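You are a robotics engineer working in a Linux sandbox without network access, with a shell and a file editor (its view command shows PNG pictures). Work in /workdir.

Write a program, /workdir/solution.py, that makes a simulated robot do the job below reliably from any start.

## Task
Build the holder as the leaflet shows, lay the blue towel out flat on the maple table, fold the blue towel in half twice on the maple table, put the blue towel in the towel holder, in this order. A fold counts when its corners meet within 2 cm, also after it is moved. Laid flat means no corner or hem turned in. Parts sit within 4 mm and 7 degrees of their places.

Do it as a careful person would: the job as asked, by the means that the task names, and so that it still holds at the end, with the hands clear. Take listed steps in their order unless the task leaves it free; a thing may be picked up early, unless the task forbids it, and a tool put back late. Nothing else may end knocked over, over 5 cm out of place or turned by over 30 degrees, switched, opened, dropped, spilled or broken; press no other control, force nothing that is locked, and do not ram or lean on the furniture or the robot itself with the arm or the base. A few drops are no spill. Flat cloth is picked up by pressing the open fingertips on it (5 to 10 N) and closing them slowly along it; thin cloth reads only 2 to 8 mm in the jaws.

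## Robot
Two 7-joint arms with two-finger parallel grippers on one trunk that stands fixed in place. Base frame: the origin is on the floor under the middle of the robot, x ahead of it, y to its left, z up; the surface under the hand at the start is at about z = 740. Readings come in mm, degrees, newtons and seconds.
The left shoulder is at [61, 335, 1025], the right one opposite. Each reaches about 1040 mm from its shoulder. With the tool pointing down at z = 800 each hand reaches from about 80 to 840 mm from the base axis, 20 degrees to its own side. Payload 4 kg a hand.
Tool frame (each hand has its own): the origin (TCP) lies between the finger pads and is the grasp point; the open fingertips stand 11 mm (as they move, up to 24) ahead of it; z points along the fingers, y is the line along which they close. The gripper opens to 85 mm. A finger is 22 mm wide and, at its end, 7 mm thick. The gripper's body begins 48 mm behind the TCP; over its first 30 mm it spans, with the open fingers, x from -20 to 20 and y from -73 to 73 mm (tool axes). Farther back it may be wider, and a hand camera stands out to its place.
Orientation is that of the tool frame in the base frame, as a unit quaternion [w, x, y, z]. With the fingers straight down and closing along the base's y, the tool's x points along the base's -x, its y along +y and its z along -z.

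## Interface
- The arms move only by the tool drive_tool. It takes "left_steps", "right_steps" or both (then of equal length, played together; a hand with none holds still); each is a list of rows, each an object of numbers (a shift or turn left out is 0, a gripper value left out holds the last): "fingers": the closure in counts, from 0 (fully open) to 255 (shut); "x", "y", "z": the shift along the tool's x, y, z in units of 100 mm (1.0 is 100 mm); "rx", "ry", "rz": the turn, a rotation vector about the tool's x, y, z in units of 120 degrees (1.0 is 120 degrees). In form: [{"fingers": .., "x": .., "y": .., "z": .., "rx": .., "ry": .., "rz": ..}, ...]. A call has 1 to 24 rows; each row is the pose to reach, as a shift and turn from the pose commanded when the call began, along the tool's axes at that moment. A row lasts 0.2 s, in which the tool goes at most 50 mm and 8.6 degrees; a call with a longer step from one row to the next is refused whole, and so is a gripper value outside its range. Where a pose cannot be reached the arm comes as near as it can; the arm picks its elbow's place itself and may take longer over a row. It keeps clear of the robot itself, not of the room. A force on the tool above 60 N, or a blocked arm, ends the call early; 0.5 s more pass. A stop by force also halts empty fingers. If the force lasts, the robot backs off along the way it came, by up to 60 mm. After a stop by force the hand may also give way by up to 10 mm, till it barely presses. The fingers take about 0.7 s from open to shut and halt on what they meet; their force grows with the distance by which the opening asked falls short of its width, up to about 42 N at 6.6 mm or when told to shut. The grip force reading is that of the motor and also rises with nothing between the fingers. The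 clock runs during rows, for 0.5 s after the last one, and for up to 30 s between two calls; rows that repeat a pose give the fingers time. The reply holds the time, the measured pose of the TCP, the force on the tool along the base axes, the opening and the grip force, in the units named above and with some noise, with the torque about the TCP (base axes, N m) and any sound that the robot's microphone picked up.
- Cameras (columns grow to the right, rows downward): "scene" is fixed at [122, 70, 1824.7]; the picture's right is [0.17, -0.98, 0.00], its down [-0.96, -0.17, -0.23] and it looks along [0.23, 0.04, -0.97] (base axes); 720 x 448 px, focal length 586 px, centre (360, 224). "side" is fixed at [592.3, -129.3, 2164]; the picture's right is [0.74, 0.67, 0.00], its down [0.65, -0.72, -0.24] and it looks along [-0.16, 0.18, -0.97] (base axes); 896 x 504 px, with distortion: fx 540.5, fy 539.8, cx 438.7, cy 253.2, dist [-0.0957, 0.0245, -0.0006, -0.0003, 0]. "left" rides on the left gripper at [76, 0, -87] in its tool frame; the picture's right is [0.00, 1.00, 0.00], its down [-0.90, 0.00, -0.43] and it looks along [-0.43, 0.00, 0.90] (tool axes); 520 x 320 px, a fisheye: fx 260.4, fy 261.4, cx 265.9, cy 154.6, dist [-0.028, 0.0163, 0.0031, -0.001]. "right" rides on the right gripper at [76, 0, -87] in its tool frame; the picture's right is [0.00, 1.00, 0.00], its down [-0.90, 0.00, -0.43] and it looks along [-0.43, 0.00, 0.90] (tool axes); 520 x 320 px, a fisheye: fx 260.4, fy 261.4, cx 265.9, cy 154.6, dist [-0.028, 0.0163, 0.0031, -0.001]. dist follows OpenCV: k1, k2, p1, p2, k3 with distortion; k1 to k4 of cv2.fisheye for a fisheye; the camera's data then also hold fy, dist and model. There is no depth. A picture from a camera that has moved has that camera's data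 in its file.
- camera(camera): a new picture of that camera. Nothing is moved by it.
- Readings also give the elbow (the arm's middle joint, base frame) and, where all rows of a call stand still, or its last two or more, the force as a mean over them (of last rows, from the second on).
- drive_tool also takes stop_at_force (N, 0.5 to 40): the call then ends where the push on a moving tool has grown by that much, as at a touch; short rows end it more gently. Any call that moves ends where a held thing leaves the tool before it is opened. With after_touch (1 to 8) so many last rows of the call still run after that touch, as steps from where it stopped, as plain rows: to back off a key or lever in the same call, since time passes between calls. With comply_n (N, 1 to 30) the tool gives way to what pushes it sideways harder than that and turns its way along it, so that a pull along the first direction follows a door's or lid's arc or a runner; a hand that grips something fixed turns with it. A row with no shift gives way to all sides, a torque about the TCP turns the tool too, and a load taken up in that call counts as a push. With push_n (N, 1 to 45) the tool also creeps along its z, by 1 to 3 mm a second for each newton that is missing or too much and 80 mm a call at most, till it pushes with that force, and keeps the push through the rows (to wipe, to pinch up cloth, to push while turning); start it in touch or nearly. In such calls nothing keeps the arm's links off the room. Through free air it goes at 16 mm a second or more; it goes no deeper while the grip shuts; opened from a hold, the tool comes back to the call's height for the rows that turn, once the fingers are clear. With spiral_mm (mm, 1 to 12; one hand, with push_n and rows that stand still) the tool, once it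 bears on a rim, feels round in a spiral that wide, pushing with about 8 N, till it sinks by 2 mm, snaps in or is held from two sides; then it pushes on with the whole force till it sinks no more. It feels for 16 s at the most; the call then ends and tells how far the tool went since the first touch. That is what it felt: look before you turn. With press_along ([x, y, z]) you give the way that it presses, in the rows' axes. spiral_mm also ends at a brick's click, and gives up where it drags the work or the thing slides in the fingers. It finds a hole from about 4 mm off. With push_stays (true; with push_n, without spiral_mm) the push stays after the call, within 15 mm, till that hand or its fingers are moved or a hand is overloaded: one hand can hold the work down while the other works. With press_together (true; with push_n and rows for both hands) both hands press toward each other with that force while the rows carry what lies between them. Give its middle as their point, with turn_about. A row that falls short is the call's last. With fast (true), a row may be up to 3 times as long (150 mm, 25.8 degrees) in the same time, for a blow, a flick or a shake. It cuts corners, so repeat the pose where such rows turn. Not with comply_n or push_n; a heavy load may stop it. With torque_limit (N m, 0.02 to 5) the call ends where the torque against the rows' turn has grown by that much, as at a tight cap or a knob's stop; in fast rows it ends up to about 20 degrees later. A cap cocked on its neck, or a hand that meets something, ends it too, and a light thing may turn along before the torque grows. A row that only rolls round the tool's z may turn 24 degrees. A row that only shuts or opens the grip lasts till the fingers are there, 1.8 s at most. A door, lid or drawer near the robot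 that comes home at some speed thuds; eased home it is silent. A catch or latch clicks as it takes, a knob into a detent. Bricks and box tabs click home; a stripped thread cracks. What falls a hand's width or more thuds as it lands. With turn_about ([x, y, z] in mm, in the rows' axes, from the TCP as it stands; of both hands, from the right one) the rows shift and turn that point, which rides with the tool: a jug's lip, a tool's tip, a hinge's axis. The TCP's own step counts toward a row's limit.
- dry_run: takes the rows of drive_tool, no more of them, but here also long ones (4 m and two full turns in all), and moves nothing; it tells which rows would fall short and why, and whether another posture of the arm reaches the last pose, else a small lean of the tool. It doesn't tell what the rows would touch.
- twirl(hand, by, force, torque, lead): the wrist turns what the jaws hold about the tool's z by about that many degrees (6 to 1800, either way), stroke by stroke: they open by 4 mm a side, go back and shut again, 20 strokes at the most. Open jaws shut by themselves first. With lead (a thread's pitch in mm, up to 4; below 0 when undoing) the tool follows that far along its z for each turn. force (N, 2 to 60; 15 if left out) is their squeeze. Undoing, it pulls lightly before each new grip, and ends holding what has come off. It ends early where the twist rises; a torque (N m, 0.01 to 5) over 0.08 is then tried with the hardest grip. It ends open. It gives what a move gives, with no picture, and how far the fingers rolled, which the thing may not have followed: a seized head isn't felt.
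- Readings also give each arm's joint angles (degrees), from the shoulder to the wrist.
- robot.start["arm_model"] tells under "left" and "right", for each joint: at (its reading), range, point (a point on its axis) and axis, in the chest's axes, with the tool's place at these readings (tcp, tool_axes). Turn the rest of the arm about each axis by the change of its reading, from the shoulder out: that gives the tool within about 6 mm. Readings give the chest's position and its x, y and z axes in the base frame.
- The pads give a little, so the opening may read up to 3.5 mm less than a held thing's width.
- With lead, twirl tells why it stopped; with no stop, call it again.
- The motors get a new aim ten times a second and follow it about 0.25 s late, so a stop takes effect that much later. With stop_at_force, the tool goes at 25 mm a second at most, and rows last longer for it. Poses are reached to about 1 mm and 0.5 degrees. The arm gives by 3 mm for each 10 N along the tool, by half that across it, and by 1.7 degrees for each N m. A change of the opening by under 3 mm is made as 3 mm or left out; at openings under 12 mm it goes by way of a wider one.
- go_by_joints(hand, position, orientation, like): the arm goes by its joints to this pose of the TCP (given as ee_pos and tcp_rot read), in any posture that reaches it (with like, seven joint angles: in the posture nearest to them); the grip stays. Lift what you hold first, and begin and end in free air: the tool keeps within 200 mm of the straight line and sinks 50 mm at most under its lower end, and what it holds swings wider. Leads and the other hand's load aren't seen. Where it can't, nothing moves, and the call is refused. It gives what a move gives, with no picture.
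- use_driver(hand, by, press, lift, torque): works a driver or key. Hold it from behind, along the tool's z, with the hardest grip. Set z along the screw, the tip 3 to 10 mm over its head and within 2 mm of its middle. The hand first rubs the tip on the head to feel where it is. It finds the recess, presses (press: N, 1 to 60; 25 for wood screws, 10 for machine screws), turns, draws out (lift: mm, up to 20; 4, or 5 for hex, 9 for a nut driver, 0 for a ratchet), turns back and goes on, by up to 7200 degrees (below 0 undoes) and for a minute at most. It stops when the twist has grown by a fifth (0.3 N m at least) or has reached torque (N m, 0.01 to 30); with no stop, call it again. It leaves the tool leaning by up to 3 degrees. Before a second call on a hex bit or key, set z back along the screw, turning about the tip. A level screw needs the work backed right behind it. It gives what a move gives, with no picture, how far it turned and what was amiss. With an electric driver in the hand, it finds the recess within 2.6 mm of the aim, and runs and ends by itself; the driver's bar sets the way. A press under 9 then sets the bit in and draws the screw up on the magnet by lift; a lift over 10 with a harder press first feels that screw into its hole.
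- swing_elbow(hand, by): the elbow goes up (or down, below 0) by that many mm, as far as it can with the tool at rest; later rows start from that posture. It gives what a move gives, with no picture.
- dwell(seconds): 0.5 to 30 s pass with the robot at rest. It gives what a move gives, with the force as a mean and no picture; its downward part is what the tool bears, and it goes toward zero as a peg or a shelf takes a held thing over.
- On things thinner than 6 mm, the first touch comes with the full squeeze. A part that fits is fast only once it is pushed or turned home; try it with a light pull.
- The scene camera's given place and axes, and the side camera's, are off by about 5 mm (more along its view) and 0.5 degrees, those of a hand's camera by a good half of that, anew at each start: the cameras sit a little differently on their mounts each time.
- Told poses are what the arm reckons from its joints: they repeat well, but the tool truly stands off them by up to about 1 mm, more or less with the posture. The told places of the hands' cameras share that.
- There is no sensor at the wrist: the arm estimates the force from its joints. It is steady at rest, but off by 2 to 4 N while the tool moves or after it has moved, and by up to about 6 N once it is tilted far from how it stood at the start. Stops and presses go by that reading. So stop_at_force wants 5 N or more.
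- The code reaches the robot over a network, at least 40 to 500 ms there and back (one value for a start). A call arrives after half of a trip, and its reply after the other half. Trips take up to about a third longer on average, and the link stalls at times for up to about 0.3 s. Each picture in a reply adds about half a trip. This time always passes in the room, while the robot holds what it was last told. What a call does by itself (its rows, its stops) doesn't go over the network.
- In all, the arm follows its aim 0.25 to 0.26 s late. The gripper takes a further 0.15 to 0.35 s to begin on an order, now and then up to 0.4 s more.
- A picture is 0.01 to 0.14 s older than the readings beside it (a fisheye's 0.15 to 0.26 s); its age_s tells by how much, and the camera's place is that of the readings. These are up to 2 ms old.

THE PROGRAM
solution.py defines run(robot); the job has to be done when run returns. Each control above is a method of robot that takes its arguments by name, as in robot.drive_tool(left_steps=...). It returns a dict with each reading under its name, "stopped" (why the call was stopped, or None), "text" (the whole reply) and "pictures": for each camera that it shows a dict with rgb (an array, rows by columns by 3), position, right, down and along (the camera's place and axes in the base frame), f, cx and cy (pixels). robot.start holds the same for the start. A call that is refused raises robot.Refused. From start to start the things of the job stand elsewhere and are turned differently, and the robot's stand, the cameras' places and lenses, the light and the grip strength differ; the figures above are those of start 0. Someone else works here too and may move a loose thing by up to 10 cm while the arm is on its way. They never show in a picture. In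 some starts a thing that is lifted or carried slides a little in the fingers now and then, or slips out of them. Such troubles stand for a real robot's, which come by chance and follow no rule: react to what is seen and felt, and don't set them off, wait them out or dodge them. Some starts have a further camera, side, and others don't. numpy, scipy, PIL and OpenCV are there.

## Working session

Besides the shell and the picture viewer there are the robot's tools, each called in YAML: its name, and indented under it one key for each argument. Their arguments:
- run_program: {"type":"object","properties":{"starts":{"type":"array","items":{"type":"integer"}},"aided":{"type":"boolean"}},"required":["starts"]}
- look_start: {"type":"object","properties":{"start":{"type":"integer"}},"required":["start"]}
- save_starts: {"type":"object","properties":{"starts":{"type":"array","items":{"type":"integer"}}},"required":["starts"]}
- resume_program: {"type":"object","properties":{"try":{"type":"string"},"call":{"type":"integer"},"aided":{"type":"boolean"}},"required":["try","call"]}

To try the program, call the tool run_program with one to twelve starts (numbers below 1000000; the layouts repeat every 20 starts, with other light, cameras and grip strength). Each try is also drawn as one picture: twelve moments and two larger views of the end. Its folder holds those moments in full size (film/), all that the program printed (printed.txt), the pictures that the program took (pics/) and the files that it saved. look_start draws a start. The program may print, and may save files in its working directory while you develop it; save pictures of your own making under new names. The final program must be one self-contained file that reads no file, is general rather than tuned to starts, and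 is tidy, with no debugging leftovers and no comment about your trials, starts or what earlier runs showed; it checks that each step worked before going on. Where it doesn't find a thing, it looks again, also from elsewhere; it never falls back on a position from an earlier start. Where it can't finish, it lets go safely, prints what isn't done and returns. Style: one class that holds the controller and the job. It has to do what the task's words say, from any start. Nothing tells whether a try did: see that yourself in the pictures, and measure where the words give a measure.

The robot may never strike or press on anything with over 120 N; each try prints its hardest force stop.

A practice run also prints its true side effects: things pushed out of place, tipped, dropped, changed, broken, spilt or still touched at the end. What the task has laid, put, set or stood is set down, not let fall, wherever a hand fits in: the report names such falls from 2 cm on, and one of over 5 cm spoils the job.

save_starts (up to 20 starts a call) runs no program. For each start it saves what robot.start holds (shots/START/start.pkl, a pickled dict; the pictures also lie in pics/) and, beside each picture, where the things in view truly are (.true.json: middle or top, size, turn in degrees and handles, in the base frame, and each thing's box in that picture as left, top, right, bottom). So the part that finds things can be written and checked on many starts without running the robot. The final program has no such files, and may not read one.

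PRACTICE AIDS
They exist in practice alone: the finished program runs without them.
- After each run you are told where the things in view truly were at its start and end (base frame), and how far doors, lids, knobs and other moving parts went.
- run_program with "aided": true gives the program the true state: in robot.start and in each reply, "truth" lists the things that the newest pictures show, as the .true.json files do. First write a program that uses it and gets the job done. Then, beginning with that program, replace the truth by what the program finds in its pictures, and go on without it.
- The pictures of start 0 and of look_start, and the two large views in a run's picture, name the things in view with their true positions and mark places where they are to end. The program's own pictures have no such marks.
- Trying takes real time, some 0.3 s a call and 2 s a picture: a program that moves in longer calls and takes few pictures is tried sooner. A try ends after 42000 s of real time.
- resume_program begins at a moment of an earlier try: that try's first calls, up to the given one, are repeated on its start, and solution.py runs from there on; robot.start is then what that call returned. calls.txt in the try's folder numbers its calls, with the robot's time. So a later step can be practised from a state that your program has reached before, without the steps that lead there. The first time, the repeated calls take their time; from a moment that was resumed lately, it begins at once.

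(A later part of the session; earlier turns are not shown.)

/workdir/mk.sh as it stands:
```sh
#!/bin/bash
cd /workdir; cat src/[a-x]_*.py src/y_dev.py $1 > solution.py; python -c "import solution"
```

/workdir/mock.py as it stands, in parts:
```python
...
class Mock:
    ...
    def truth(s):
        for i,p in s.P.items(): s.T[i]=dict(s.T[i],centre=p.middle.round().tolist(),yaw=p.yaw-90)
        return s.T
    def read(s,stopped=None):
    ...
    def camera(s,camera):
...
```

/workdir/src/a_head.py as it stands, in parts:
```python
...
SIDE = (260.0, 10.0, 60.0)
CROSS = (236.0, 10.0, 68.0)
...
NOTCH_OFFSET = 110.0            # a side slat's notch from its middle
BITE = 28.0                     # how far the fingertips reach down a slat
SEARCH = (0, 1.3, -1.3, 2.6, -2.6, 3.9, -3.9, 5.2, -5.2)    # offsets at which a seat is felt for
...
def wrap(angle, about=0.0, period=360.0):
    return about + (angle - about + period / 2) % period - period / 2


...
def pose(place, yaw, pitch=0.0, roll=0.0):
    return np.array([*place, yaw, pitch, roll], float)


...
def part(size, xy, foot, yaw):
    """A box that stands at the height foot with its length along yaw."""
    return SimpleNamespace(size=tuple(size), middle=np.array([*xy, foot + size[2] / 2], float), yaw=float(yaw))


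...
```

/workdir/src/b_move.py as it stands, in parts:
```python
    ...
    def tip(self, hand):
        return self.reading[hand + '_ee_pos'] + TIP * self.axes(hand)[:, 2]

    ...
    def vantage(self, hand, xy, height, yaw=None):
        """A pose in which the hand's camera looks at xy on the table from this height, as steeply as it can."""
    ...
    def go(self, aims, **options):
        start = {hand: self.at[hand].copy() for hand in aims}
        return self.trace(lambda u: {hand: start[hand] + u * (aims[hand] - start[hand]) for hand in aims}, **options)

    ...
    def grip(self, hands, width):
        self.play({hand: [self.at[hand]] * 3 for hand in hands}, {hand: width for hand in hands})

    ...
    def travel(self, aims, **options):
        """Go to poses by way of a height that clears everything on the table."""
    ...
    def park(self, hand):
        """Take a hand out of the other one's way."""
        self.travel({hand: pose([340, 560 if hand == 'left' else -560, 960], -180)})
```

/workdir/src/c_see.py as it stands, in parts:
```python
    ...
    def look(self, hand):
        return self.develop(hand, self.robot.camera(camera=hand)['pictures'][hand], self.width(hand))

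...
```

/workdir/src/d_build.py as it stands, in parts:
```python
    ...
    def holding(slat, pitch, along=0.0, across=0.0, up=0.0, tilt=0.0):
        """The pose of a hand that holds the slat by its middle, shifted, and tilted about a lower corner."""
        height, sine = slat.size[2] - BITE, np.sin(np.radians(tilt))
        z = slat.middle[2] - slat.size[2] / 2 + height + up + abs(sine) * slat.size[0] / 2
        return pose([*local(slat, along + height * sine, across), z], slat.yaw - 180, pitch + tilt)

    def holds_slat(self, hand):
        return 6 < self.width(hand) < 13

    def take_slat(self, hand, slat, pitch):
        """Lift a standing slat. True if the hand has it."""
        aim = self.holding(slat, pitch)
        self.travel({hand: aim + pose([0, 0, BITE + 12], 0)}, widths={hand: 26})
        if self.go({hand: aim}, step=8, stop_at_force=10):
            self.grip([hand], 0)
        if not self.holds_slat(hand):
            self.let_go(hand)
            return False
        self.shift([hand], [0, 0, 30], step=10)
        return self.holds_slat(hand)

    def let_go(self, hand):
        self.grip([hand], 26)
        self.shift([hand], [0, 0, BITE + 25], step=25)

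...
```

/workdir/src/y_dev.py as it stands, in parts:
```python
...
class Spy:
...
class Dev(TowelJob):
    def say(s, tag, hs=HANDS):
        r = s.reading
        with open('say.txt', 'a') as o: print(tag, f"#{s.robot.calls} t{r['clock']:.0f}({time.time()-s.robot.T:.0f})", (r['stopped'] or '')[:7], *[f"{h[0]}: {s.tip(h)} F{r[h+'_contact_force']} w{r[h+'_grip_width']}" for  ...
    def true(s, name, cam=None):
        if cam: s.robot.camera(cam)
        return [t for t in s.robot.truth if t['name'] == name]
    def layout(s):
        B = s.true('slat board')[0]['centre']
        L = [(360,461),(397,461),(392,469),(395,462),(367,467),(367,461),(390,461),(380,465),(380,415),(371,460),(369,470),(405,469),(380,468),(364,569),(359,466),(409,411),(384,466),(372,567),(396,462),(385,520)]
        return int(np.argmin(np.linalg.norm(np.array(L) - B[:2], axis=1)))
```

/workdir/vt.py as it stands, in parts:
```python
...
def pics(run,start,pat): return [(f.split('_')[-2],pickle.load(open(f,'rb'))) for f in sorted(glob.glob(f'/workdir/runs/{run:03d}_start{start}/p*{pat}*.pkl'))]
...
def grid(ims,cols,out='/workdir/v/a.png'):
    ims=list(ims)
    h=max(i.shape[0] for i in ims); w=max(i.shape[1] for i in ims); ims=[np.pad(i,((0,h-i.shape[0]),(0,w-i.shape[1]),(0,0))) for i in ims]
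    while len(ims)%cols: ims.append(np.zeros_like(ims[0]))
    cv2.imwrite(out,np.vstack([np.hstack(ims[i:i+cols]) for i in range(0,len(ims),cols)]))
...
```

run_program:
  starts: [1,4,8,13,22,35]
  aided: true

```text
start 1: the program ran to its end; ended at 112 s after 63 calls; force stops 0; side effects: none; picture: runs/029_start1/film.png
truly, at the start (base frame, mm): towel holder middle [401.0, -213.0, 749.0], turned -108.0 degrees; side slat middle [402.0, 501.0, 782.0], turned -97.0 degrees; side slat middle [397.0, 461.0, 782.0], turned -97.0 degrees; cross slat middle [392.0, 422.0, 786.0], turned -97.0 degrees; blue towel middle [382.0, 136.0, 761.0], its own corners [[458.0, 46.0, 741.0], [402.0, 133.0, 741.0], [352.0, 297.0, 741.0], [470.0, 141.0, 741.0]], 27% lying open; maple table top [585.0, 120.0, 740.0], turned -90.0 degrees; towel holder top [384.0, -208.0, 759.0], turned -108.0 degrees; slat board middle [397.0, 461.0, 754.0], turned -97.0 degrees; towel holder leaflet middle [716.0, 137.0, 873.0], turned -93.0 degrees
truly, at the end (base frame, mm): towel holder middle [402.0, -213.0, 749.0], turned -107.0 degrees; side slat middle [431.0, -120.0, 783.0], turned -108.0 degrees; side slat middle [397.0, 461.0, 782.0], turned -97.0 degrees; cross slat middle [392.0, 422.0, 786.0], turned -97.0 degrees; blue towel middle [382.0, 136.0, 761.0], its own corners [[458.0, 46.0, 741.0], [402.0, 133.0, 741.0], [352.0, 297.0, 741.0], [470.0, 141.0, 741.0]], 27% lying open; maple table top [585.0, 120.0, 740.0], turned -90.0 degrees; towel holder top [384.0, -207.0, 759.0], turned -107.0 degrees; slat board middle [397.0, 461.0, 754.0], turned -97.0 degrees
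FAILED a slat did not go into its place

start 4: the program ran to its end; ended at 55 s after 32 calls; force stops 0; side effects: none; picture: runs/029_start4/film.png
truly, at the start (base frame, mm): towel holder middle [399.0, -226.0, 749.0], turned -64.0 degrees; side slat middle [366.0, 507.0, 782.0], turned -88.0 degrees; side slat middle [367.0, 467.0, 782.0], turned -88.0 degrees; cross slat middle [369.0, 427.0, 786.0], turned -88.0 degrees; blue towel middle [382.0, 136.0, 761.0], its own corners [[458.0, 46.0, 741.0], [402.0, 133.0, 741.0], [352.0, 297.0, 741.0], [470.0, 141.0, 741.0]], 27% lying open; maple table top [585.0, 120.0, 740.0], turned -90.0 degrees; towel holder top [383.0, -234.0, 759.0], turned -64.0 degrees; slat board middle [367.0, 467.0, 754.0], turned -88.0 degrees; towel holder leaflet middle [693.0, 120.0, 873.0], turned -90.0 degrees
truly, at the end (base frame, mm): towel holder middle [399.0, -226.0, 749.0], turned -64.0 degrees; side slat middle [366.0, 507.0, 782.0], turned -88.0 degrees; side slat middle [367.0, 467.0, 782.0], turned -88.0 degrees; cross slat middle [369.0, 427.0, 786.0], turned -88.0 degrees; blue towel middle [382.0, 136.0, 761.0], its own corners [[458.0, 46.0, 741.0], [402.0, 133.0, 741.0], [352.0, 297.0, 741.0], [470.0, 141.0, 741.0]], 27% lying open; maple table top [585.0, 120.0, 740.0], turned -90.0 degrees; towel holder top [383.0, -234.0, 759.0], turned -64.0 degrees
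FAILED the base of the holder was not found

start 8: the program ran to its end; ended at 222 s after 122 calls; force stops 0; side effects: none; picture: runs/029_start8/film.png
truly, at the start (base frame, mm): towel holder middle [383.0, -256.0, 749.0], turned -101.0 degrees; side slat middle [380.0, 455.0, 782.0], turned -90.0 degrees; side slat middle [380.0, 415.0, 782.0], turned -90.0 degrees; cross slat middle [380.0, 375.0, 786.0], turned -90.0 degrees; blue towel middle [382.0, 86.0, 761.0], its own corners [[458.0, -4.0, 741.0], [402.0, 83.0, 741.0], [352.0, 247.0, 741.0], [470.0, 91.0, 741.0]], 27% lying open; maple table top [585.0, 70.0, 740.0], turned -90.0 degrees; towel holder top [366.0, -253.0, 759.0], turned -101.0 degrees; slat board middle [380.0, 415.0, 754.0], turned -90.0 degrees; towel holder leaflet middle [722.0, 41.0, 873.0], turned -93.0 degrees
truly, at the end (base frame, mm): towel holder middle [385.0, -258.0, 749.0], turned -102.0 degrees; side slat middle [365.0, -354.0, 777.0], turned -102.0 degrees; side slat middle [405.0, -163.0, 777.0], turned -102.0 degrees; cross slat middle [493.0, -282.0, 793.0], turned -12.0 degrees; blue towel middle [382.0, 86.0, 761.0], its own corners [[458.0, -4.0, 741.0], [402.0, 83.0, 741.0], [352.0, 247.0, 741.0], [470.0, 91.0, 741.0]], 27% lying open; maple table top [585.0, 70.0, 740.0], turned -90.0 degrees; towel holder top [367.0, -255.0, 759.0], turned -102.0 degrees; towel holder leaflet middle [722.0, 41.0, 873.0], turned -93.0 degrees

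start 13: the program ran to its end; ended at 221 s after 127 calls; force stops 0; side effects: none; picture: runs/029_start13/film.png
truly, at the start (base frame, mm): towel holder middle [407.0, -124.0, 749.0], turned -103.0 degrees; side slat middle [367.0, 609.0, 782.0], turned -94.0 degrees; side slat middle [364.0, 569.0, 782.0], turned -94.0 degrees; cross slat middle [361.0, 529.0, 786.0], turned -94.0 degrees; blue towel middle [382.0, 236.0, 761.0], its own corners [[458.0, 146.0, 741.0], [402.0, 233.0, 741.0], [352.0, 397.0, 741.0], [470.0, 241.0, 741.0]], 27% lying open; maple table top [585.0, 220.0, 740.0], turned -90.0 degrees; towel holder top [389.0, -120.0, 759.0], turned -103.0 degrees; slat board middle [364.0, 569.0, 754.0], turned -94.0 degrees; towel holder leaflet middle [692.0, 206.0, 873.0], turned -90.0 degrees; filter base middle [879.0, 643.0, 772.0], turned -87.0 degrees
truly, at the end (base frame, mm): towel holder middle [408.0, -123.0, 749.0], turned -103.0 degrees; side slat middle [387.0, -219.0, 777.0], turned -103.0 degrees; side slat middle [430.0, -28.0, 777.0], turned -103.0 degrees; cross slat middle [516.0, -149.0, 793.0], turned -13.0 degrees; blue towel middle [382.0, 236.0, 761.0], its own corners [[458.0, 146.0, 741.0], [402.0, 233.0, 741.0], [352.0, 397.0, 741.0], [470.0, 241.0, 741.0]], 27% lying open; maple table top [585.0, 220.0, 740.0], turned -90.0 degrees; towel holder top [391.0, -119.0, 759.0], turned -103.0 degrees; towel holder leaflet middle [692.0, 206.0, 873.0], turned -90.0 degrees

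start 22: the program ran to its end; ended at 236 s after 145 calls; force stops 0; side effects: none; picture: runs/029_start22/film.png
truly, at the start (base frame, mm): towel holder middle [371.0, -204.0, 749.0], turned -99.0 degrees; side slat middle [383.0, 508.0, 782.0], turned -76.0 degrees; side slat middle [392.0, 469.0, 782.0], turned -76.0 degrees; cross slat middle [402.0, 430.0, 786.0], turned -76.0 degrees; blue towel middle [382.0, 136.0, 761.0], its own corners [[458.0, 46.0, 741.0], [402.0, 133.0, 741.0], [352.0, 297.0, 741.0], [470.0, 141.0, 741.0]], 27% lying open; maple table top [585.0, 120.0, 740.0], turned -90.0 degrees; towel holder top [353.0, -201.0, 759.0], turned -99.0 degrees; slat board middle [392.0, 469.0, 754.0], turned -76.0 degrees; towel holder leaflet middle [717.0, 127.0, 873.0], turned -93.0 degrees
truly, at the end (base frame, mm): towel holder middle [371.0, -202.0, 749.0], turned -99.0 degrees; side slat middle [357.0, -299.0, 777.0], turned -99.0 degrees; side slat middle [387.0, -105.0, 777.0], turned -99.0 degrees; cross slat middle [481.0, -218.0, 793.0], turned -9.0 degrees; blue towel middle [382.0, 136.0, 761.0], its own corners [[458.0, 46.0, 741.0], [402.0, 133.0, 741.0], [352.0, 297.0, 741.0], [470.0, 141.0, 741.0]], 27% lying open; maple table top [585.0, 120.0, 740.0], turned -90.0 degrees; towel holder top [354.0, -199.0, 759.0], turned -99.0 degrees; towel holder leaflet middle [717.0, 127.0, 873.0], turned -93.0 degrees

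start 35: the program ran to its end; ended at 144 s after 83 calls; force stops 0; side effects: none; picture: runs/029_start35/film.png
truly, at the start (base frame, mm): towel holder middle [367.0, -256.0, 749.0], turned -93.0 degrees; side slat middle [417.0, 450.0, 782.0], turned -102.0 degrees; side slat middle [409.0, 411.0, 782.0], turned -102.0 degrees; cross slat middle [401.0, 372.0, 786.0], turned -102.0 degrees; blue towel middle [382.0, 86.0, 761.0], its own corners [[458.0, -4.0, 741.0], [402.0, 83.0, 741.0], [352.0, 247.0, 741.0], [470.0, 91.0, 741.0]], 27% lying open; maple table top [585.0, 70.0, 740.0], turned -90.0 degrees; towel holder top [349.0, -256.0, 759.0], turned -93.0 degrees; slat board middle [409.0, 411.0, 754.0], turned -102.0 degrees; towel holder leaflet middle [714.0, 58.0, 873.0], turned -87.0 degrees
truly, at the end (base frame, mm): towel holder middle [368.0, -256.0, 749.0], turned -93.0 degrees; side slat middle [364.0, -354.0, 777.0], turned -93.0 degrees; side slat middle [415.0, 440.0, 773.0], turned -105.0 degrees; cross slat middle [400.0, 372.0, 786.0], turned -102.0 degrees; blue towel middle [382.0, 86.0, 761.0], its own corners [[458.0, -4.0, 741.0], [402.0, 83.0, 741.0], [352.0, 247.0, 741.0], [470.0, 91.0, 741.0]], 27% lying open; maple table top [585.0, 70.0, 740.0], turned -90.0 degrees; towel holder top [350.0, -255.0, 759.0], turned -93.0 degrees; towel holder leaflet middle [714.0, 58.0, 873.0], turned -87.0 degrees
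FAILED a slat did not go into its place
```

```bash
cd /workdir/runs; for s in 1 8 13 22 35; do echo == $s; cut -d'#' -f1 029_start$s/say.txt | tr '\n' ';'; echo; done; cat 029_start1/say.txt | cut -c1-120| tail -14; tail -4 029_start35/say.txt; grep -n "left_grip_width\|stopped\|sound" 029_start35/log.txt | tail -14 | cut -c1-200; ls 029_start4/*.pkl | xargs -n1 basename | tr '\n' ' '
```

```text
== 1
base [ 400.5 -212.3] -17.50 ;rim 11.5 ;swept 12.2 ;base [ 401.3 -213.7] -17.10 ;rim -2.0 ;swept 14.7 ;
== 8
base [ 382.5 -255.7] -11.09 ;rim 11.9 ;swept 12.2 ;base [ 383.4 -259.5] -11.52 ;rim 11.9 ;swept 12.3 ;base [ 383.4 -258.6] -11.53 ;rim 11.4 ;swept 12.0 ;base [ 383.8 -258.8] -11.62 ;rim 47.4 ;swept 23.9 ;hop 0 31.5 ;hop 1.3 31.2 ;hop -1.3 35.0 ;hop 2.6 45.2 ;hop -2.6 48.7 ;
== 13
base [ 406.5 -124.1] -13.19 ;rim 12.3 ;swept 12.0 ;base [ 407.4 -123.2] -13.21 ;rim 11.7 ;swept 12.4 ;base [ 408.3 -123.8] -12.83 ;rim 11.9 ;swept 0.6 ;rim 11.2 ;swept 12.0 ;base [ 408.1 -123.2] -12.75 ;rim 48.0 ;swept 24.2 ;hop 0 24.3 ;hop 1.3 24.2 ;hop -1.3 48.2 ;
== 22
base [ 370.2 -202.9] -9.21 ;rim 12.2 ;swept 12.2 ;base [ 372.1 -201. ] -9.09 ;rim 11.7 ;swept 12.1 ;base [ 370.9 -202.2] -8.78 ;rim 12.3 ;swept 12.4 ;base [ 371.7 -202.3] -8.85 ;rim 53.1 ;swept 24.0 ;hop 0 24.5 ;hop 1.3 24.1 ;hop -1.3 24.8 ;hop 2.6 24.1 ;hop -2.6 24.2 ;hop 3.9 24.2 ;hop -3.9 24.1 ;hop 5.2 24.4 ;hop -5.2 24.4 ;rim 52.8 ;swept 24.1 ;hop 0 29.1 ;hop 1.3 30.1 ;hop -1.3 28.2 ;hop 2.6 48.5 ;
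== 35
base [ 366.2 -255.9] -2.94 ;rim 12.4 ;swept 12.2 ;base [ 366.3 -255.6] -2.54 ;rim 16.6 ;swept 12.1 ;base [ 367.8 -255.9] -2.70 ;rim -3.0 ;swept 15.8 ;
base [ 400.5 -212.3] -17.50 #36 t65(109)  l: [ 382.5 -208.2  926.8] F[1.4, 1.2, -0.6] w9.9
rim 11.5 #39 t70(122) stopped l: [ 431.5 -137.6  790.5] F[0.1, 0.1, -0.9] w9.9
swept 12.2 #42 t77(139)  l: [ 431.5 -119.2  778.3] F[-1.5, 0.0, 4.1] w9.9
base [ 401.3 -213.7] -17.10 #57 t100(179)  r: [ 433.4 -222.3  937.4] F[1.7, -2.1, 0.2] w0.0
rim -2.0 #60 t105(188)  r: [ 384.4 -293.4  777. ] F[0.9, -3.1, 0.9] w0.0
swept 14.7 #63 t112(200)  r: [ 373.  -308.   762.3] F[1.2, -2.9, 2.0] w0.0
swept 12.1 #61 t107(203) stopped r: [ 362.1 -353.5  783.5] F[-3.2, -0.9, 2.4] w10.0
base [ 367.8 -255.9] -2.70 #77 t132(248)  l: [ 347.  -254.9  926.5] F[-0.5, 0.2, 0.6] w0.0
rim -3.0 #80 t137(256)  l: [ 378.5 -175.2  776. ] F[0.0, 0.0, 1.3] w0.0
swept 15.8 #83 t144(269)  l: [ 373.2 -157.3  760.2] F[0.6, 0.2, 0.8] w0.0
1037:left_grip_width: 26.4
1057:left_grip_width: 26.4
1077:left_grip_width: 26.4
1098:left_grip_width: 10.0
1119:left_grip_width: 10.0
1139:left_grip_width: 0.0
1154:stopped in row 2 (left hand): the held thing left the tool; the commanded pose is now the measured one
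1160:left_grip_width: 0.0
1180:left_grip_width: 0.0
1200:left_grip_width: 0.0
1220:left_grip_width: 0.0
1240:left_grip_width: 0.0
1260:left_grip_width: 0.0
1280:left_grip_width: 0.0
p001_right_findbase.pkl p002_right_findbase.pkl p003_right_calibrate.pkl p004_right_calibrate.pkl p005_right_calibrate.pkl p006_right_calibrate.pkl p007_left_findbase.pkl p008_left_findbase.pkl p009_left_findbase.pkl p010_left_findbase.pkl p011_left_findbase.pkl p012_left_findbase.pkl p013_left_findbase.pkl p014_left_findbase.pkl p015_left_findbase.pkl 
```

```bash
cd /workdir; cat > t4.py <<'E'
from vt import *
ims=[]
for s,i in ((4,-5),(4,-1),(35,-2),(35,-1),(13,-2),(13,-1)):
    h,c=pics(29,s,'_')[i]
    im=cv2.cvtColor(c['rgb'],cv2.COLOR_RGB2BGR)
    ims.append((255*(im/255.)**0.8).astype(np.uint8))
grid(ims,2)
E
python t4.py
```

```text
(no output)
```

View /workdir/v/a.png

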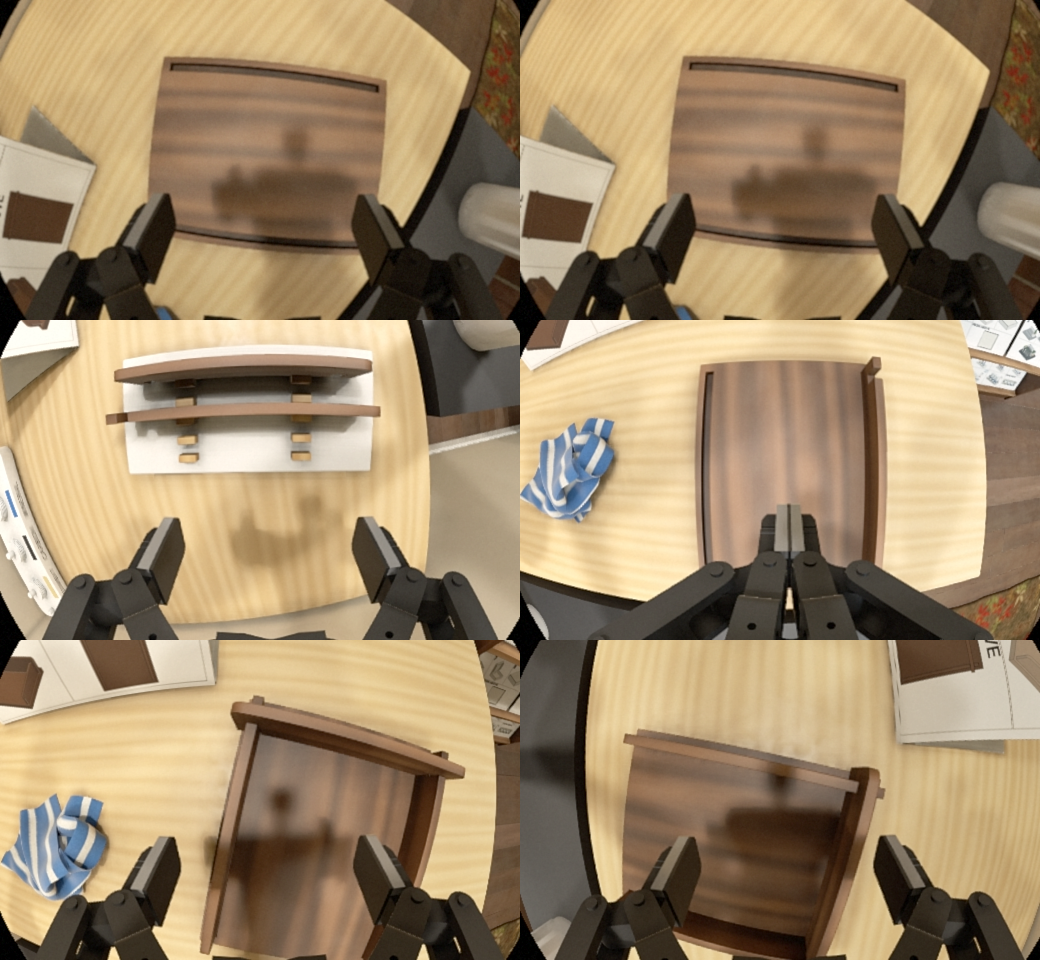

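```bash
cd /workdir; grep -B16 "left the tool" runs/029_start1/log.txt | grep "^#\|right_ee_pos"; grep -B16 "left the tool" runs/029_start35/log.txt | grep "^#\|left_ee_pos"; cat > e21.py <<'E'
def run(robot):
    J = Dev(Spy(robot)); h = 'left'; B = np.array(J.true('slat board')[0]['centre']); J.park('right')
    def slats():
        J.robot.camera('left'); return [t for t in J.robot.truth if t['name'] in ('side slat', 'cross slat')]
    def views():
        for yaw, d in ((-270, (0, 0)), (-270, (0, -90)), (-180, (0, 0)), (-270, (0, 90))):
            J.travel({h: J.vantage(h, B[:2] + d, 1050, yaw)}, widths={h: 85}, hold=1); J.look(h)
    for k in range(12):
        J.travel({h: J.vantage(h, B[:2], 1080, -230)}, widths={h: 85}); T = slats()
        S = [t for t in T if t['tilt'] < 2 and abs(t['foot_top_z'][0] - 752) < 1.5 and t['size'][2] > 50]
        if not S: break
        S = max(S, key=lambda t: t['centre'][1]); slat = part(SIDE if 'side' in S['name'] else CROSS, S['centre'][:2], 752, wrap(S['yaw'] + 90, 0, 180))
        if not J.take_slat(h, slat, 0): J.say('lost in first lift', [h])
        q = J.holding(slat, 0); ok = J.holds_slat(h)
        for g in (q + pose([0, 0, 110], 0), q + pose([30, -400, 110], 0), q + pose([0, 0, 110], 0)):
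            if ok: ok = J.go({h: g}, step=25); ok or J.say(f'{k} out, lifted {J.tip(h)[2]-q[2]:.0f}', [h])
        if ok:
            J.go({h: q + pose([0, 0, 28], 0)}); t = min(slats(), key=lambda t: np.linalg.norm(t['centre'] - J.tip(h)))
            J.say(f"{k} held {np.array(t['centre']) - slat.middle - [0, 0, 28]} tilt {t['tilt']}", [])
            J.go({h: q + pose([0, 0, -1], 0)}, step=5, stop_at_force=9); J.let_go(h)
        else:
            views(); J.say(str([{a: t[a] for a in t if a not in ('box', 'name')} for t in slats()]), [])
E
./mk.sh e21.py; python - <<'E'
import re
s=open('/workdir/mock.py').read()
if "tilt=0" not in s: open('/workdir/mock.py','w').write(s.replace("yaw=p.yaw-90)","yaw=p.yaw-90,tilt=0)"))
E
python mock.py 1 | cut -c1-300
```

```text
right_ee_pos: [430.8, -118.5, 923.3]
right_ee_pos: [430.6, -144.7, 933.6]
1 t 316 calls 168 pics 24
```

run_program:
  starts: [1,22,35,41,46]
  aided: true

```text
start 1: the program ran to its end; ended at 332 s after 200 calls; force stops 0; side effects: none; picture: runs/030_start1/film.png
truly, at the start (base frame, mm): towel holder middle [401.0, -213.0, 749.0], turned -108.0 degrees; side slat middle [402.0, 501.0, 782.0], turned -97.0 degrees; side slat middle [397.0, 461.0, 782.0], turned -97.0 degrees; cross slat middle [392.0, 422.0, 786.0], turned -97.0 degrees; blue towel middle [382.0, 136.0, 761.0], its own corners [[458.0, 46.0, 741.0], [402.0, 133.0, 741.0], [352.0, 297.0, 741.0], [470.0, 141.0, 741.0]], 27% lying open; maple table top [585.0, 120.0, 740.0], turned -90.0 degrees; towel holder top [384.0, -208.0, 759.0], turned -108.0 degrees; slat board middle [397.0, 461.0, 754.0], turned -97.0 degrees; towel holder leaflet middle [716.0, 137.0, 873.0], turned -93.0 degrees
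truly, at the end (base frame, mm): towel holder middle [401.0, -213.0, 749.0], turned -108.0 degrees; side slat middle [409.0, 484.0, 789.0], turned -97.0 degrees; side slat middle [397.0, 460.0, 782.0], turned -97.0 degrees; cross slat middle [394.0, 310.0, 747.0], turned -95.0 degrees; blue towel middle [382.0, 136.0, 760.0], its own corners [[458.0, 46.0, 741.0], [402.0, 133.0, 741.0], [355.0, 295.0, 741.0], [470.0, 141.0, 741.0]], 27% lying open; maple table top [585.0, 120.0, 740.0], turned -90.0 degrees; towel holder top [384.0, -208.0, 759.0], turned -108.0 degrees; slat board middle [397.0, 461.0, 754.0], turned -97.0 degrees

start 22: the program ran to its end; ended at 339 s after 196 calls; force stops 0; side effects: none; picture: runs/030_start22/film.png
truly, at the start (base frame, mm): towel holder middle [371.0, -204.0, 749.0], turned -99.0 degrees; side slat middle [383.0, 508.0, 782.0], turned -76.0 degrees; side slat middle [392.0, 469.0, 782.0], turned -76.0 degrees; cross slat middle [402.0, 430.0, 786.0], turned -76.0 degrees; blue towel middle [382.0, 136.0, 761.0], its own corners [[458.0, 46.0, 741.0], [402.0, 133.0, 741.0], [352.0, 297.0, 741.0], [470.0, 141.0, 741.0]], 27% lying open; maple table top [585.0, 120.0, 740.0], turned -90.0 degrees; towel holder top [353.0, -201.0, 759.0], turned -99.0 degrees; slat board middle [392.0, 469.0, 754.0], turned -76.0 degrees; towel holder leaflet middle [717.0, 127.0, 873.0], turned -93.0 degrees
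truly, at the end (base frame, mm): towel holder middle [371.0, -204.0, 749.0], turned -99.0 degrees; side slat middle [399.0, 370.0, 751.0], turned 104.0 degrees; side slat middle [395.0, 470.0, 782.0], turned -76.0 degrees; cross slat middle [402.0, 430.0, 786.0], turned -76.0 degrees; blue towel middle [382.0, 136.0, 761.0], its own corners [[458.0, 46.0, 741.0], [402.0, 133.0, 741.0], [352.0, 297.0, 741.0], [470.0, 141.0, 741.0]], 27% lying open; maple table top [585.0, 120.0, 740.0], turned -90.0 degrees; towel holder top [353.0, -201.0, 759.0], turned -99.0 degrees; slat board middle [392.0, 469.0, 754.0], turned -76.0 degrees

start 35: the program ran to its end; ended at 318 s after 192 calls; force stops 0; side effects: none; picture: runs/030_start35/film.png
truly, at the start (base frame, mm): towel holder middle [367.0, -256.0, 749.0], turned -93.0 degrees; side slat middle [417.0, 450.0, 782.0], turned -102.0 degrees; side slat middle [409.0, 411.0, 782.0], turned -102.0 degrees; cross slat middle [401.0, 372.0, 786.0], turned -102.0 degrees; blue towel middle [382.0, 86.0, 761.0], its own corners [[458.0, -4.0, 741.0], [402.0, 83.0, 741.0], [352.0, 247.0, 741.0], [470.0, 91.0, 741.0]], 27% lying open; maple table top [585.0, 70.0, 740.0], turned -90.0 degrees; towel holder top [349.0, -256.0, 759.0], turned -93.0 degrees; slat board middle [409.0, 411.0, 754.0], turned -102.0 degrees; towel holder leaflet middle [714.0, 58.0, 873.0], turned -87.0 degrees
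truly, at the end (base frame, mm): towel holder middle [367.0, -256.0, 749.0], turned -93.0 degrees; side slat middle [418.0, 450.0, 782.0], turned -102.0 degrees; side slat middle [409.0, 411.0, 782.0], turned -102.0 degrees; cross slat middle [400.0, 372.0, 786.0], turned -102.0 degrees; blue towel middle [382.0, 86.0, 761.0], its own corners [[458.0, -4.0, 741.0], [402.0, 83.0, 741.0], [352.0, 247.0, 741.0], [470.0, 91.0, 741.0]], 27% lying open; maple table top [585.0, 70.0, 740.0], turned -90.0 degrees; towel holder top [349.0, -256.0, 759.0], turned -93.0 degrees; slat board middle [409.0, 411.0, 754.0], turned -102.0 degrees

start 41: the program ran to its end; ended at 342 s after 194 calls; force stops 0; side effects: none; picture: runs/030_start41/film.png
truly, at the start (base frame, mm): towel holder middle [401.0, -213.0, 749.0], turned -107.0 degrees; side slat middle [402.0, 501.0, 782.0], turned -97.0 degrees; side slat middle [397.0, 461.0, 782.0], turned -97.0 degrees; cross slat middle [392.0, 422.0, 786.0], turned -97.0 degrees; blue towel middle [382.0, 136.0, 761.0], its own corners [[458.0, 46.0, 741.0], [402.0, 133.0, 741.0], [352.0, 297.0, 741.0], [470.0, 141.0, 741.0]], 27% lying open; maple table top [585.0, 120.0, 740.0], turned -90.0 degrees; towel holder top [384.0, -208.0, 759.0], turned -107.0 degrees; slat board middle [397.0, 461.0, 754.0], turned -97.0 degrees; towel holder leaflet middle [716.0, 138.0, 873.0], turned -93.0 degrees
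truly, at the end (base frame, mm): towel holder middle [401.0, -213.0, 749.0], turned -107.0 degrees; side slat middle [404.0, 501.0, 782.0], turned -97.0 degrees; side slat middle [397.0, 462.0, 782.0], turned -97.0 degrees; cross slat middle [392.0, 422.0, 786.0], turned -97.0 degrees; blue towel middle [382.0, 136.0, 761.0], its own corners [[458.0, 46.0, 741.0], [402.0, 133.0, 741.0], [352.0, 297.0, 741.0], [470.0, 141.0, 741.0]], 27% lying open; maple table top [585.0, 120.0, 740.0], turned -90.0 degrees; towel holder top [384.0, -208.0, 759.0], turned -107.0 degrees; slat board middle [397.0, 462.0, 754.0], turned -97.0 degrees

start 46: the program ran to its end; ended at 329 s after 197 calls; force stops 0; side effects: none; picture: runs/030_start46/film.png
truly, at the start (base frame, mm): towel holder middle [388.0, -199.0, 749.0], turned -70.0 degrees; side slat middle [391.0, 501.0, 782.0], turned -91.0 degrees; side slat middle [390.0, 461.0, 782.0], turned -91.0 degrees; cross slat middle [389.0, 421.0, 786.0], turned -91.0 degrees; blue towel middle [382.0, 136.0, 761.0], its own corners [[458.0, 46.0, 741.0], [402.0, 133.0, 741.0], [352.0, 297.0, 741.0], [470.0, 141.0, 741.0]], 27% lying open; maple table top [585.0, 120.0, 740.0], turned -90.0 degrees; towel holder top [371.0, -205.0, 759.0], turned -70.0 degrees; slat board middle [390.0, 461.0, 754.0], turned -91.0 degrees; towel holder leaflet middle [695.0, 98.0, 873.0], turned -93.0 degrees
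truly, at the end (base frame, mm): towel holder middle [388.0, -199.0, 749.0], turned -70.0 degrees; side slat middle [389.0, 485.0, 789.0], turned -91.0 degrees; side slat middle [392.0, 459.0, 782.0], turned -91.0 degrees; cross slat middle [387.0, 421.0, 786.0], turned -91.0 degrees; blue towel middle [382.0, 136.0, 761.0], its own corners [[458.0, 46.0, 741.0], [402.0, 133.0, 741.0], [352.0, 297.0, 741.0], [470.0, 141.0, 741.0]], 27% lying open; maple table top [585.0, 120.0, 740.0], turned -90.0 degrees; towel holder top [371.0, -205.0, 759.0], turned -70.0 degrees; slat board middle [390.0, 461.0, 754.0], turned -91.0 degrees; towel holder leaflet middle [695.0, 98.0, 873.0], turned -93.0 degrees
```

```bash
cd /workdir/runs; for s in 1 22 35 41 46; do echo == $s; cut -d'#' -f1 030_start$s/say.txt | sed "s/'//g; s/centre: //g; s/foot_top_z/z/g; s/  */ /g; s/\.0//g; s/ held//; s/ tilt /t/" | tr '\n' ';'; echo; done; cd ..; cat > t4.py <<'E'
from vt import *
ims=[]
for s in (1,22,46):
    P=pics(30,s,'_views')
    for h,c in P[-4:-1]:
        im=cv2.cvtColor(c['rgb'],cv2.COLOR_RGB2BGR)[:280,60:460]
        ims.append((255*(im/255.)**0.8).astype(np.uint8))
grid(ims,3)
E
python t4.py
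```

```text
== 1
0 [ 0. 0. -3.]t0 ;1 [ 0. -1. 0.]t0 ;2 [-1. -1. 0.]t0 ;3 [ 0. 1. -11.]t0 ;4 [1. 0. 1.]t0 ;5 [ 1. 0. -6.]t0 ;6 [0. 1. 0.]t0 ;lost in first lift ;[{[410, 500, 782], size: [10, 260, 60], yaw: -97, tilt: 0, z: [752, 812]}, {[397, 461, 782], size: [10, 260, 60], yaw: -97, tilt: 0, z: [752, 812]}, {[392, 422, 786], size: [10, 236, 68], yaw: -97, tilt: 0, z: [752, 820]}] ;8 [0. 0. 0.]t0 ;9 [ 0. 0. -5.]t1 ;10 out, lifted 109 ;[{[409, 484, 789], size: [10, 260, 60], yaw: -97, tilt: 39, z: [763, 816]}, {[397, 460, 782], size: [10, 260, 60], yaw: -97, tilt: 4, z: [752, 813]}, {[392, 422, 786], size: [10, 236, 68], yaw: -97, tilt: 0, z: [752, 820]}] ;11 out, lifted 110 ;[{[409, 484, 789], size: [10, 260, 60], yaw: -97, tilt: 39, z: [763, 816]}, {[397, 460, 782], size: [10, 260, 60], yaw: -97, tilt: 4, z: [752, 813]}, {[394, 310, 747], size: [10, 236, 68], yaw: -95, tilt: 87, z: [740, 754]}] ;
== 22
0 [0. 0. 0.]t0 ;1 [ 0. 0. -4.]t0 ;2 [0. 0. 0.]t0 ;3 out, lifted 110 ;[{[399, 370, 751], size: [10, 260, 60], yaw: 104, tilt: 102, z: [740, 763]}, {[392, 469, 782], size: [10, 260, 60], yaw: -76, tilt: 0, z: [752, 812]}, {[402, 430, 786], size: [10, 236, 68], yaw: -76, tilt: 0, z: [752, 820]}] ;4 [0. 0. 0.]t0 ;5 [ 0. 0. -5.]t0 ;6 [ 0. 0. -7.]t0 ;7 [ 0. 0. -5.]t0 ;8 [ 0. 0. -1.]t0 ;9 [0. 0. 0.]t0 ;10 [0. 0. 0.]t0 ;11 [-1. 0. 0.]t0 ;
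== 35
0 [-1. 0. 0.]t0 ;1 [ 0. 0. -7.]t0 ;2 [-1. -1. -4.]t0 ;3 [ -1. 0. -10.]t1 ;4 [ 0. 1. -1.]t0 ;5 [ 0. -1. -13.]t0 ;6 [ 0. -1. -5.]t0 ;7 [ 0. 0. -6.]t0 ;8 [ 0. -1. -11.]t0 ;9 [ 1. 0. -1.]t0 ;10 [ 0. 0. -1.]t0 ;11 [ 0. -1. 0.]t0 ;
== 41
0 [-1. -1. 0.]t0 ;1 [ 0. 0. -1.]t0 ;2 [0. 0. 0.]t0 ;3 [ 0. -1. 0.]t0 ;4 [-1. 0. 0.]t0 ;5 [-1. 1. 1.]t0 ;6 [0. 0. 0.]t0 ;7 [ 2. 0. -1.]t0 ;8 [-1. 0. 1.]t0 ;9 [ 1. 0. -2.]t0 ;10 [0. 0. 2.]t0 ;11 [1. 0. 1.]t0 ;
== 46
0 [0. 1. 0.]t0 ;1 [ 0. 0. -18.]t1 ;2 [0. 1. 0.]t0 ;3 [ 1. 0. -5.]t0 ;4 [0. 0. 0.]t0 ;5 [1. 0. 0.]t0 ;6 out, lifted 110 ;[{[389, 485, 789], size: [10, 260, 60], yaw: -91, tilt: 39, z: [763, 816]}, {[392, 459, 782], size: [10, 260, 60], yaw: -91, tilt: 4, z: [752, 813]}, {[389, 421, 786], size: [10, 236, 68], yaw: -91, tilt: 0, z: [752, 820]}] ;7 [0. 0. 0.]t0 ;8 [0. 0. 0.]t0 ;9 out, lifted 97 ;[{[389, 485, 789], size: [10, 260, 60], yaw: -91, tilt: 39, z: [763, 816]}, {[392, 459, 782], size: [10, 260, 60], yaw: -91, tilt: 4, z: [752, 813]}, {[388, 421, 786], size: [10, 236, 68], yaw: -91, tilt: 0, z: [752, 820]}] ;10 [ 0. 0. -6.]t0 ;11 [ 0. 1. -15.]t3 ;
```

View /workdir/v/a.png

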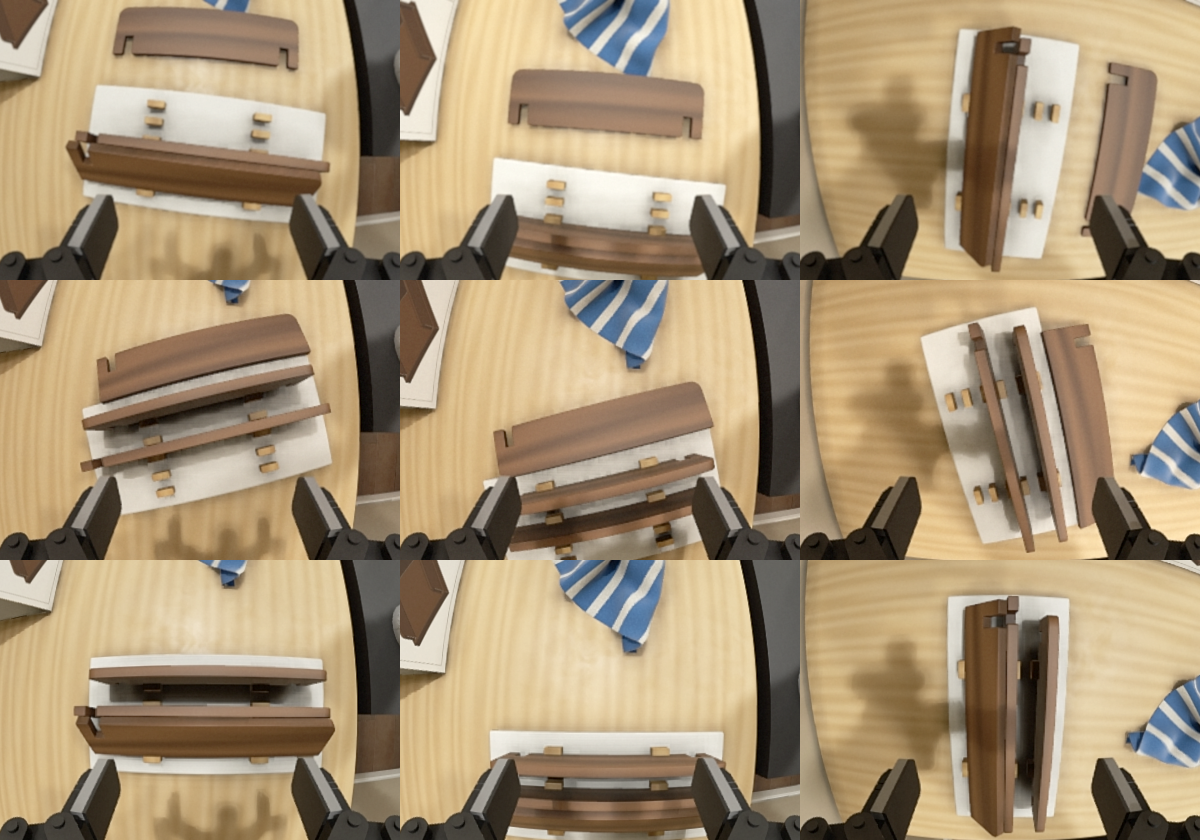

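```bash
cd /workdir; sed -i 's/^BITE = 28.0 /BITE = 42.0 /' src/a_head.py; sed -i 's/widths={hand: 26}/widths={hand: 22}/; s/self.grip(\[hand\], 26)/self.grip([hand], 22)/' src/d_build.py; cat > e21.py <<'E'
def run(robot):
    J = Dev(Spy(robot)); h = 'left'; B = np.array(J.true('slat board')[0]['centre']); n = J.layout(); J.park('right')
    def slats(): return [t for t in J.robot.truth if t['name'] in ('side slat', 'cross slat')]
    def views(xy, ds=(-45, 45)):
        for d in ds:
            J.travel({h: pose([xy[0] - 20, xy[1] + d + 55, 905], -270, -10)}, widths={h: 85}, hold=1); J.look(h)
    def fallen(xy, ds): views(xy, ds); J.say(str([{a: t[a] for a in t if a not in ('box', 'name')} for t in slats()]), [])
    views(B)
    for k in range(16):
        S = [t for t in slats() if t['tilt'] < 2 and abs(t['foot_top_z'][0] - 752) < 1.5 and t['size'][2] > 50]
        if not S: break
        S = max(S, key=lambda t: t['centre'][1]); slat = part(SIDE if 'side' in S['name'] else CROSS, S['centre'][:2], 752, wrap(S['yaw'] + 90, 0, 180))
        q = J.holding(slat, 0); J.travel({h: q + pose([0, 0, BITE + 12], 0)}, widths={h: 22}); J.go({h: q}, step=8, stop_at_force=10); J.grip([h], 0); t0 = J.reading['clock']
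        up = q + pose([0, 0, 85], 0); far = pose([380, B[1] - 560, up[2]], -180)
        if k >= 13: far[1] = B[1] - [[60, 300, 190], [150, 20, 340], [420, 100, 560]][n % 3][k - 13]
        ok = J.go({h: up}) and J.go({h: far}, step=35) and (k >= 13 or J.go({h: up}, step=35))
        if not ok: J.say(f'{k} out {J.tip(h)-q[:3]} after {J.reading["clock"]-t0:.1f}', [])
        if ok and k < 13:
            J.go({h: q + pose([0, 0, 35], 0)}); J.robot.camera(h); t = min(slats(), key=lambda t: np.linalg.norm(t['centre'] - J.tip(h)))
            J.say(f"{t['centre'][2] - slat.middle[2] - 35:.0f}", [])
            J.go({h: q + pose([0, 0, -1], 0)}, step=5, stop_at_force=9); J.let_go(h); J.robot.camera(h)
        else:
            xy = J.tip(h)[:2]; J.grip([h], 85); fallen(xy - [0, 25], (-60, 0, 60)); views(B)
E
./mk.sh e21.py; python mock.py 1 | cut -c1-300
```

```text
1 t 361 calls 198 pics 43
```

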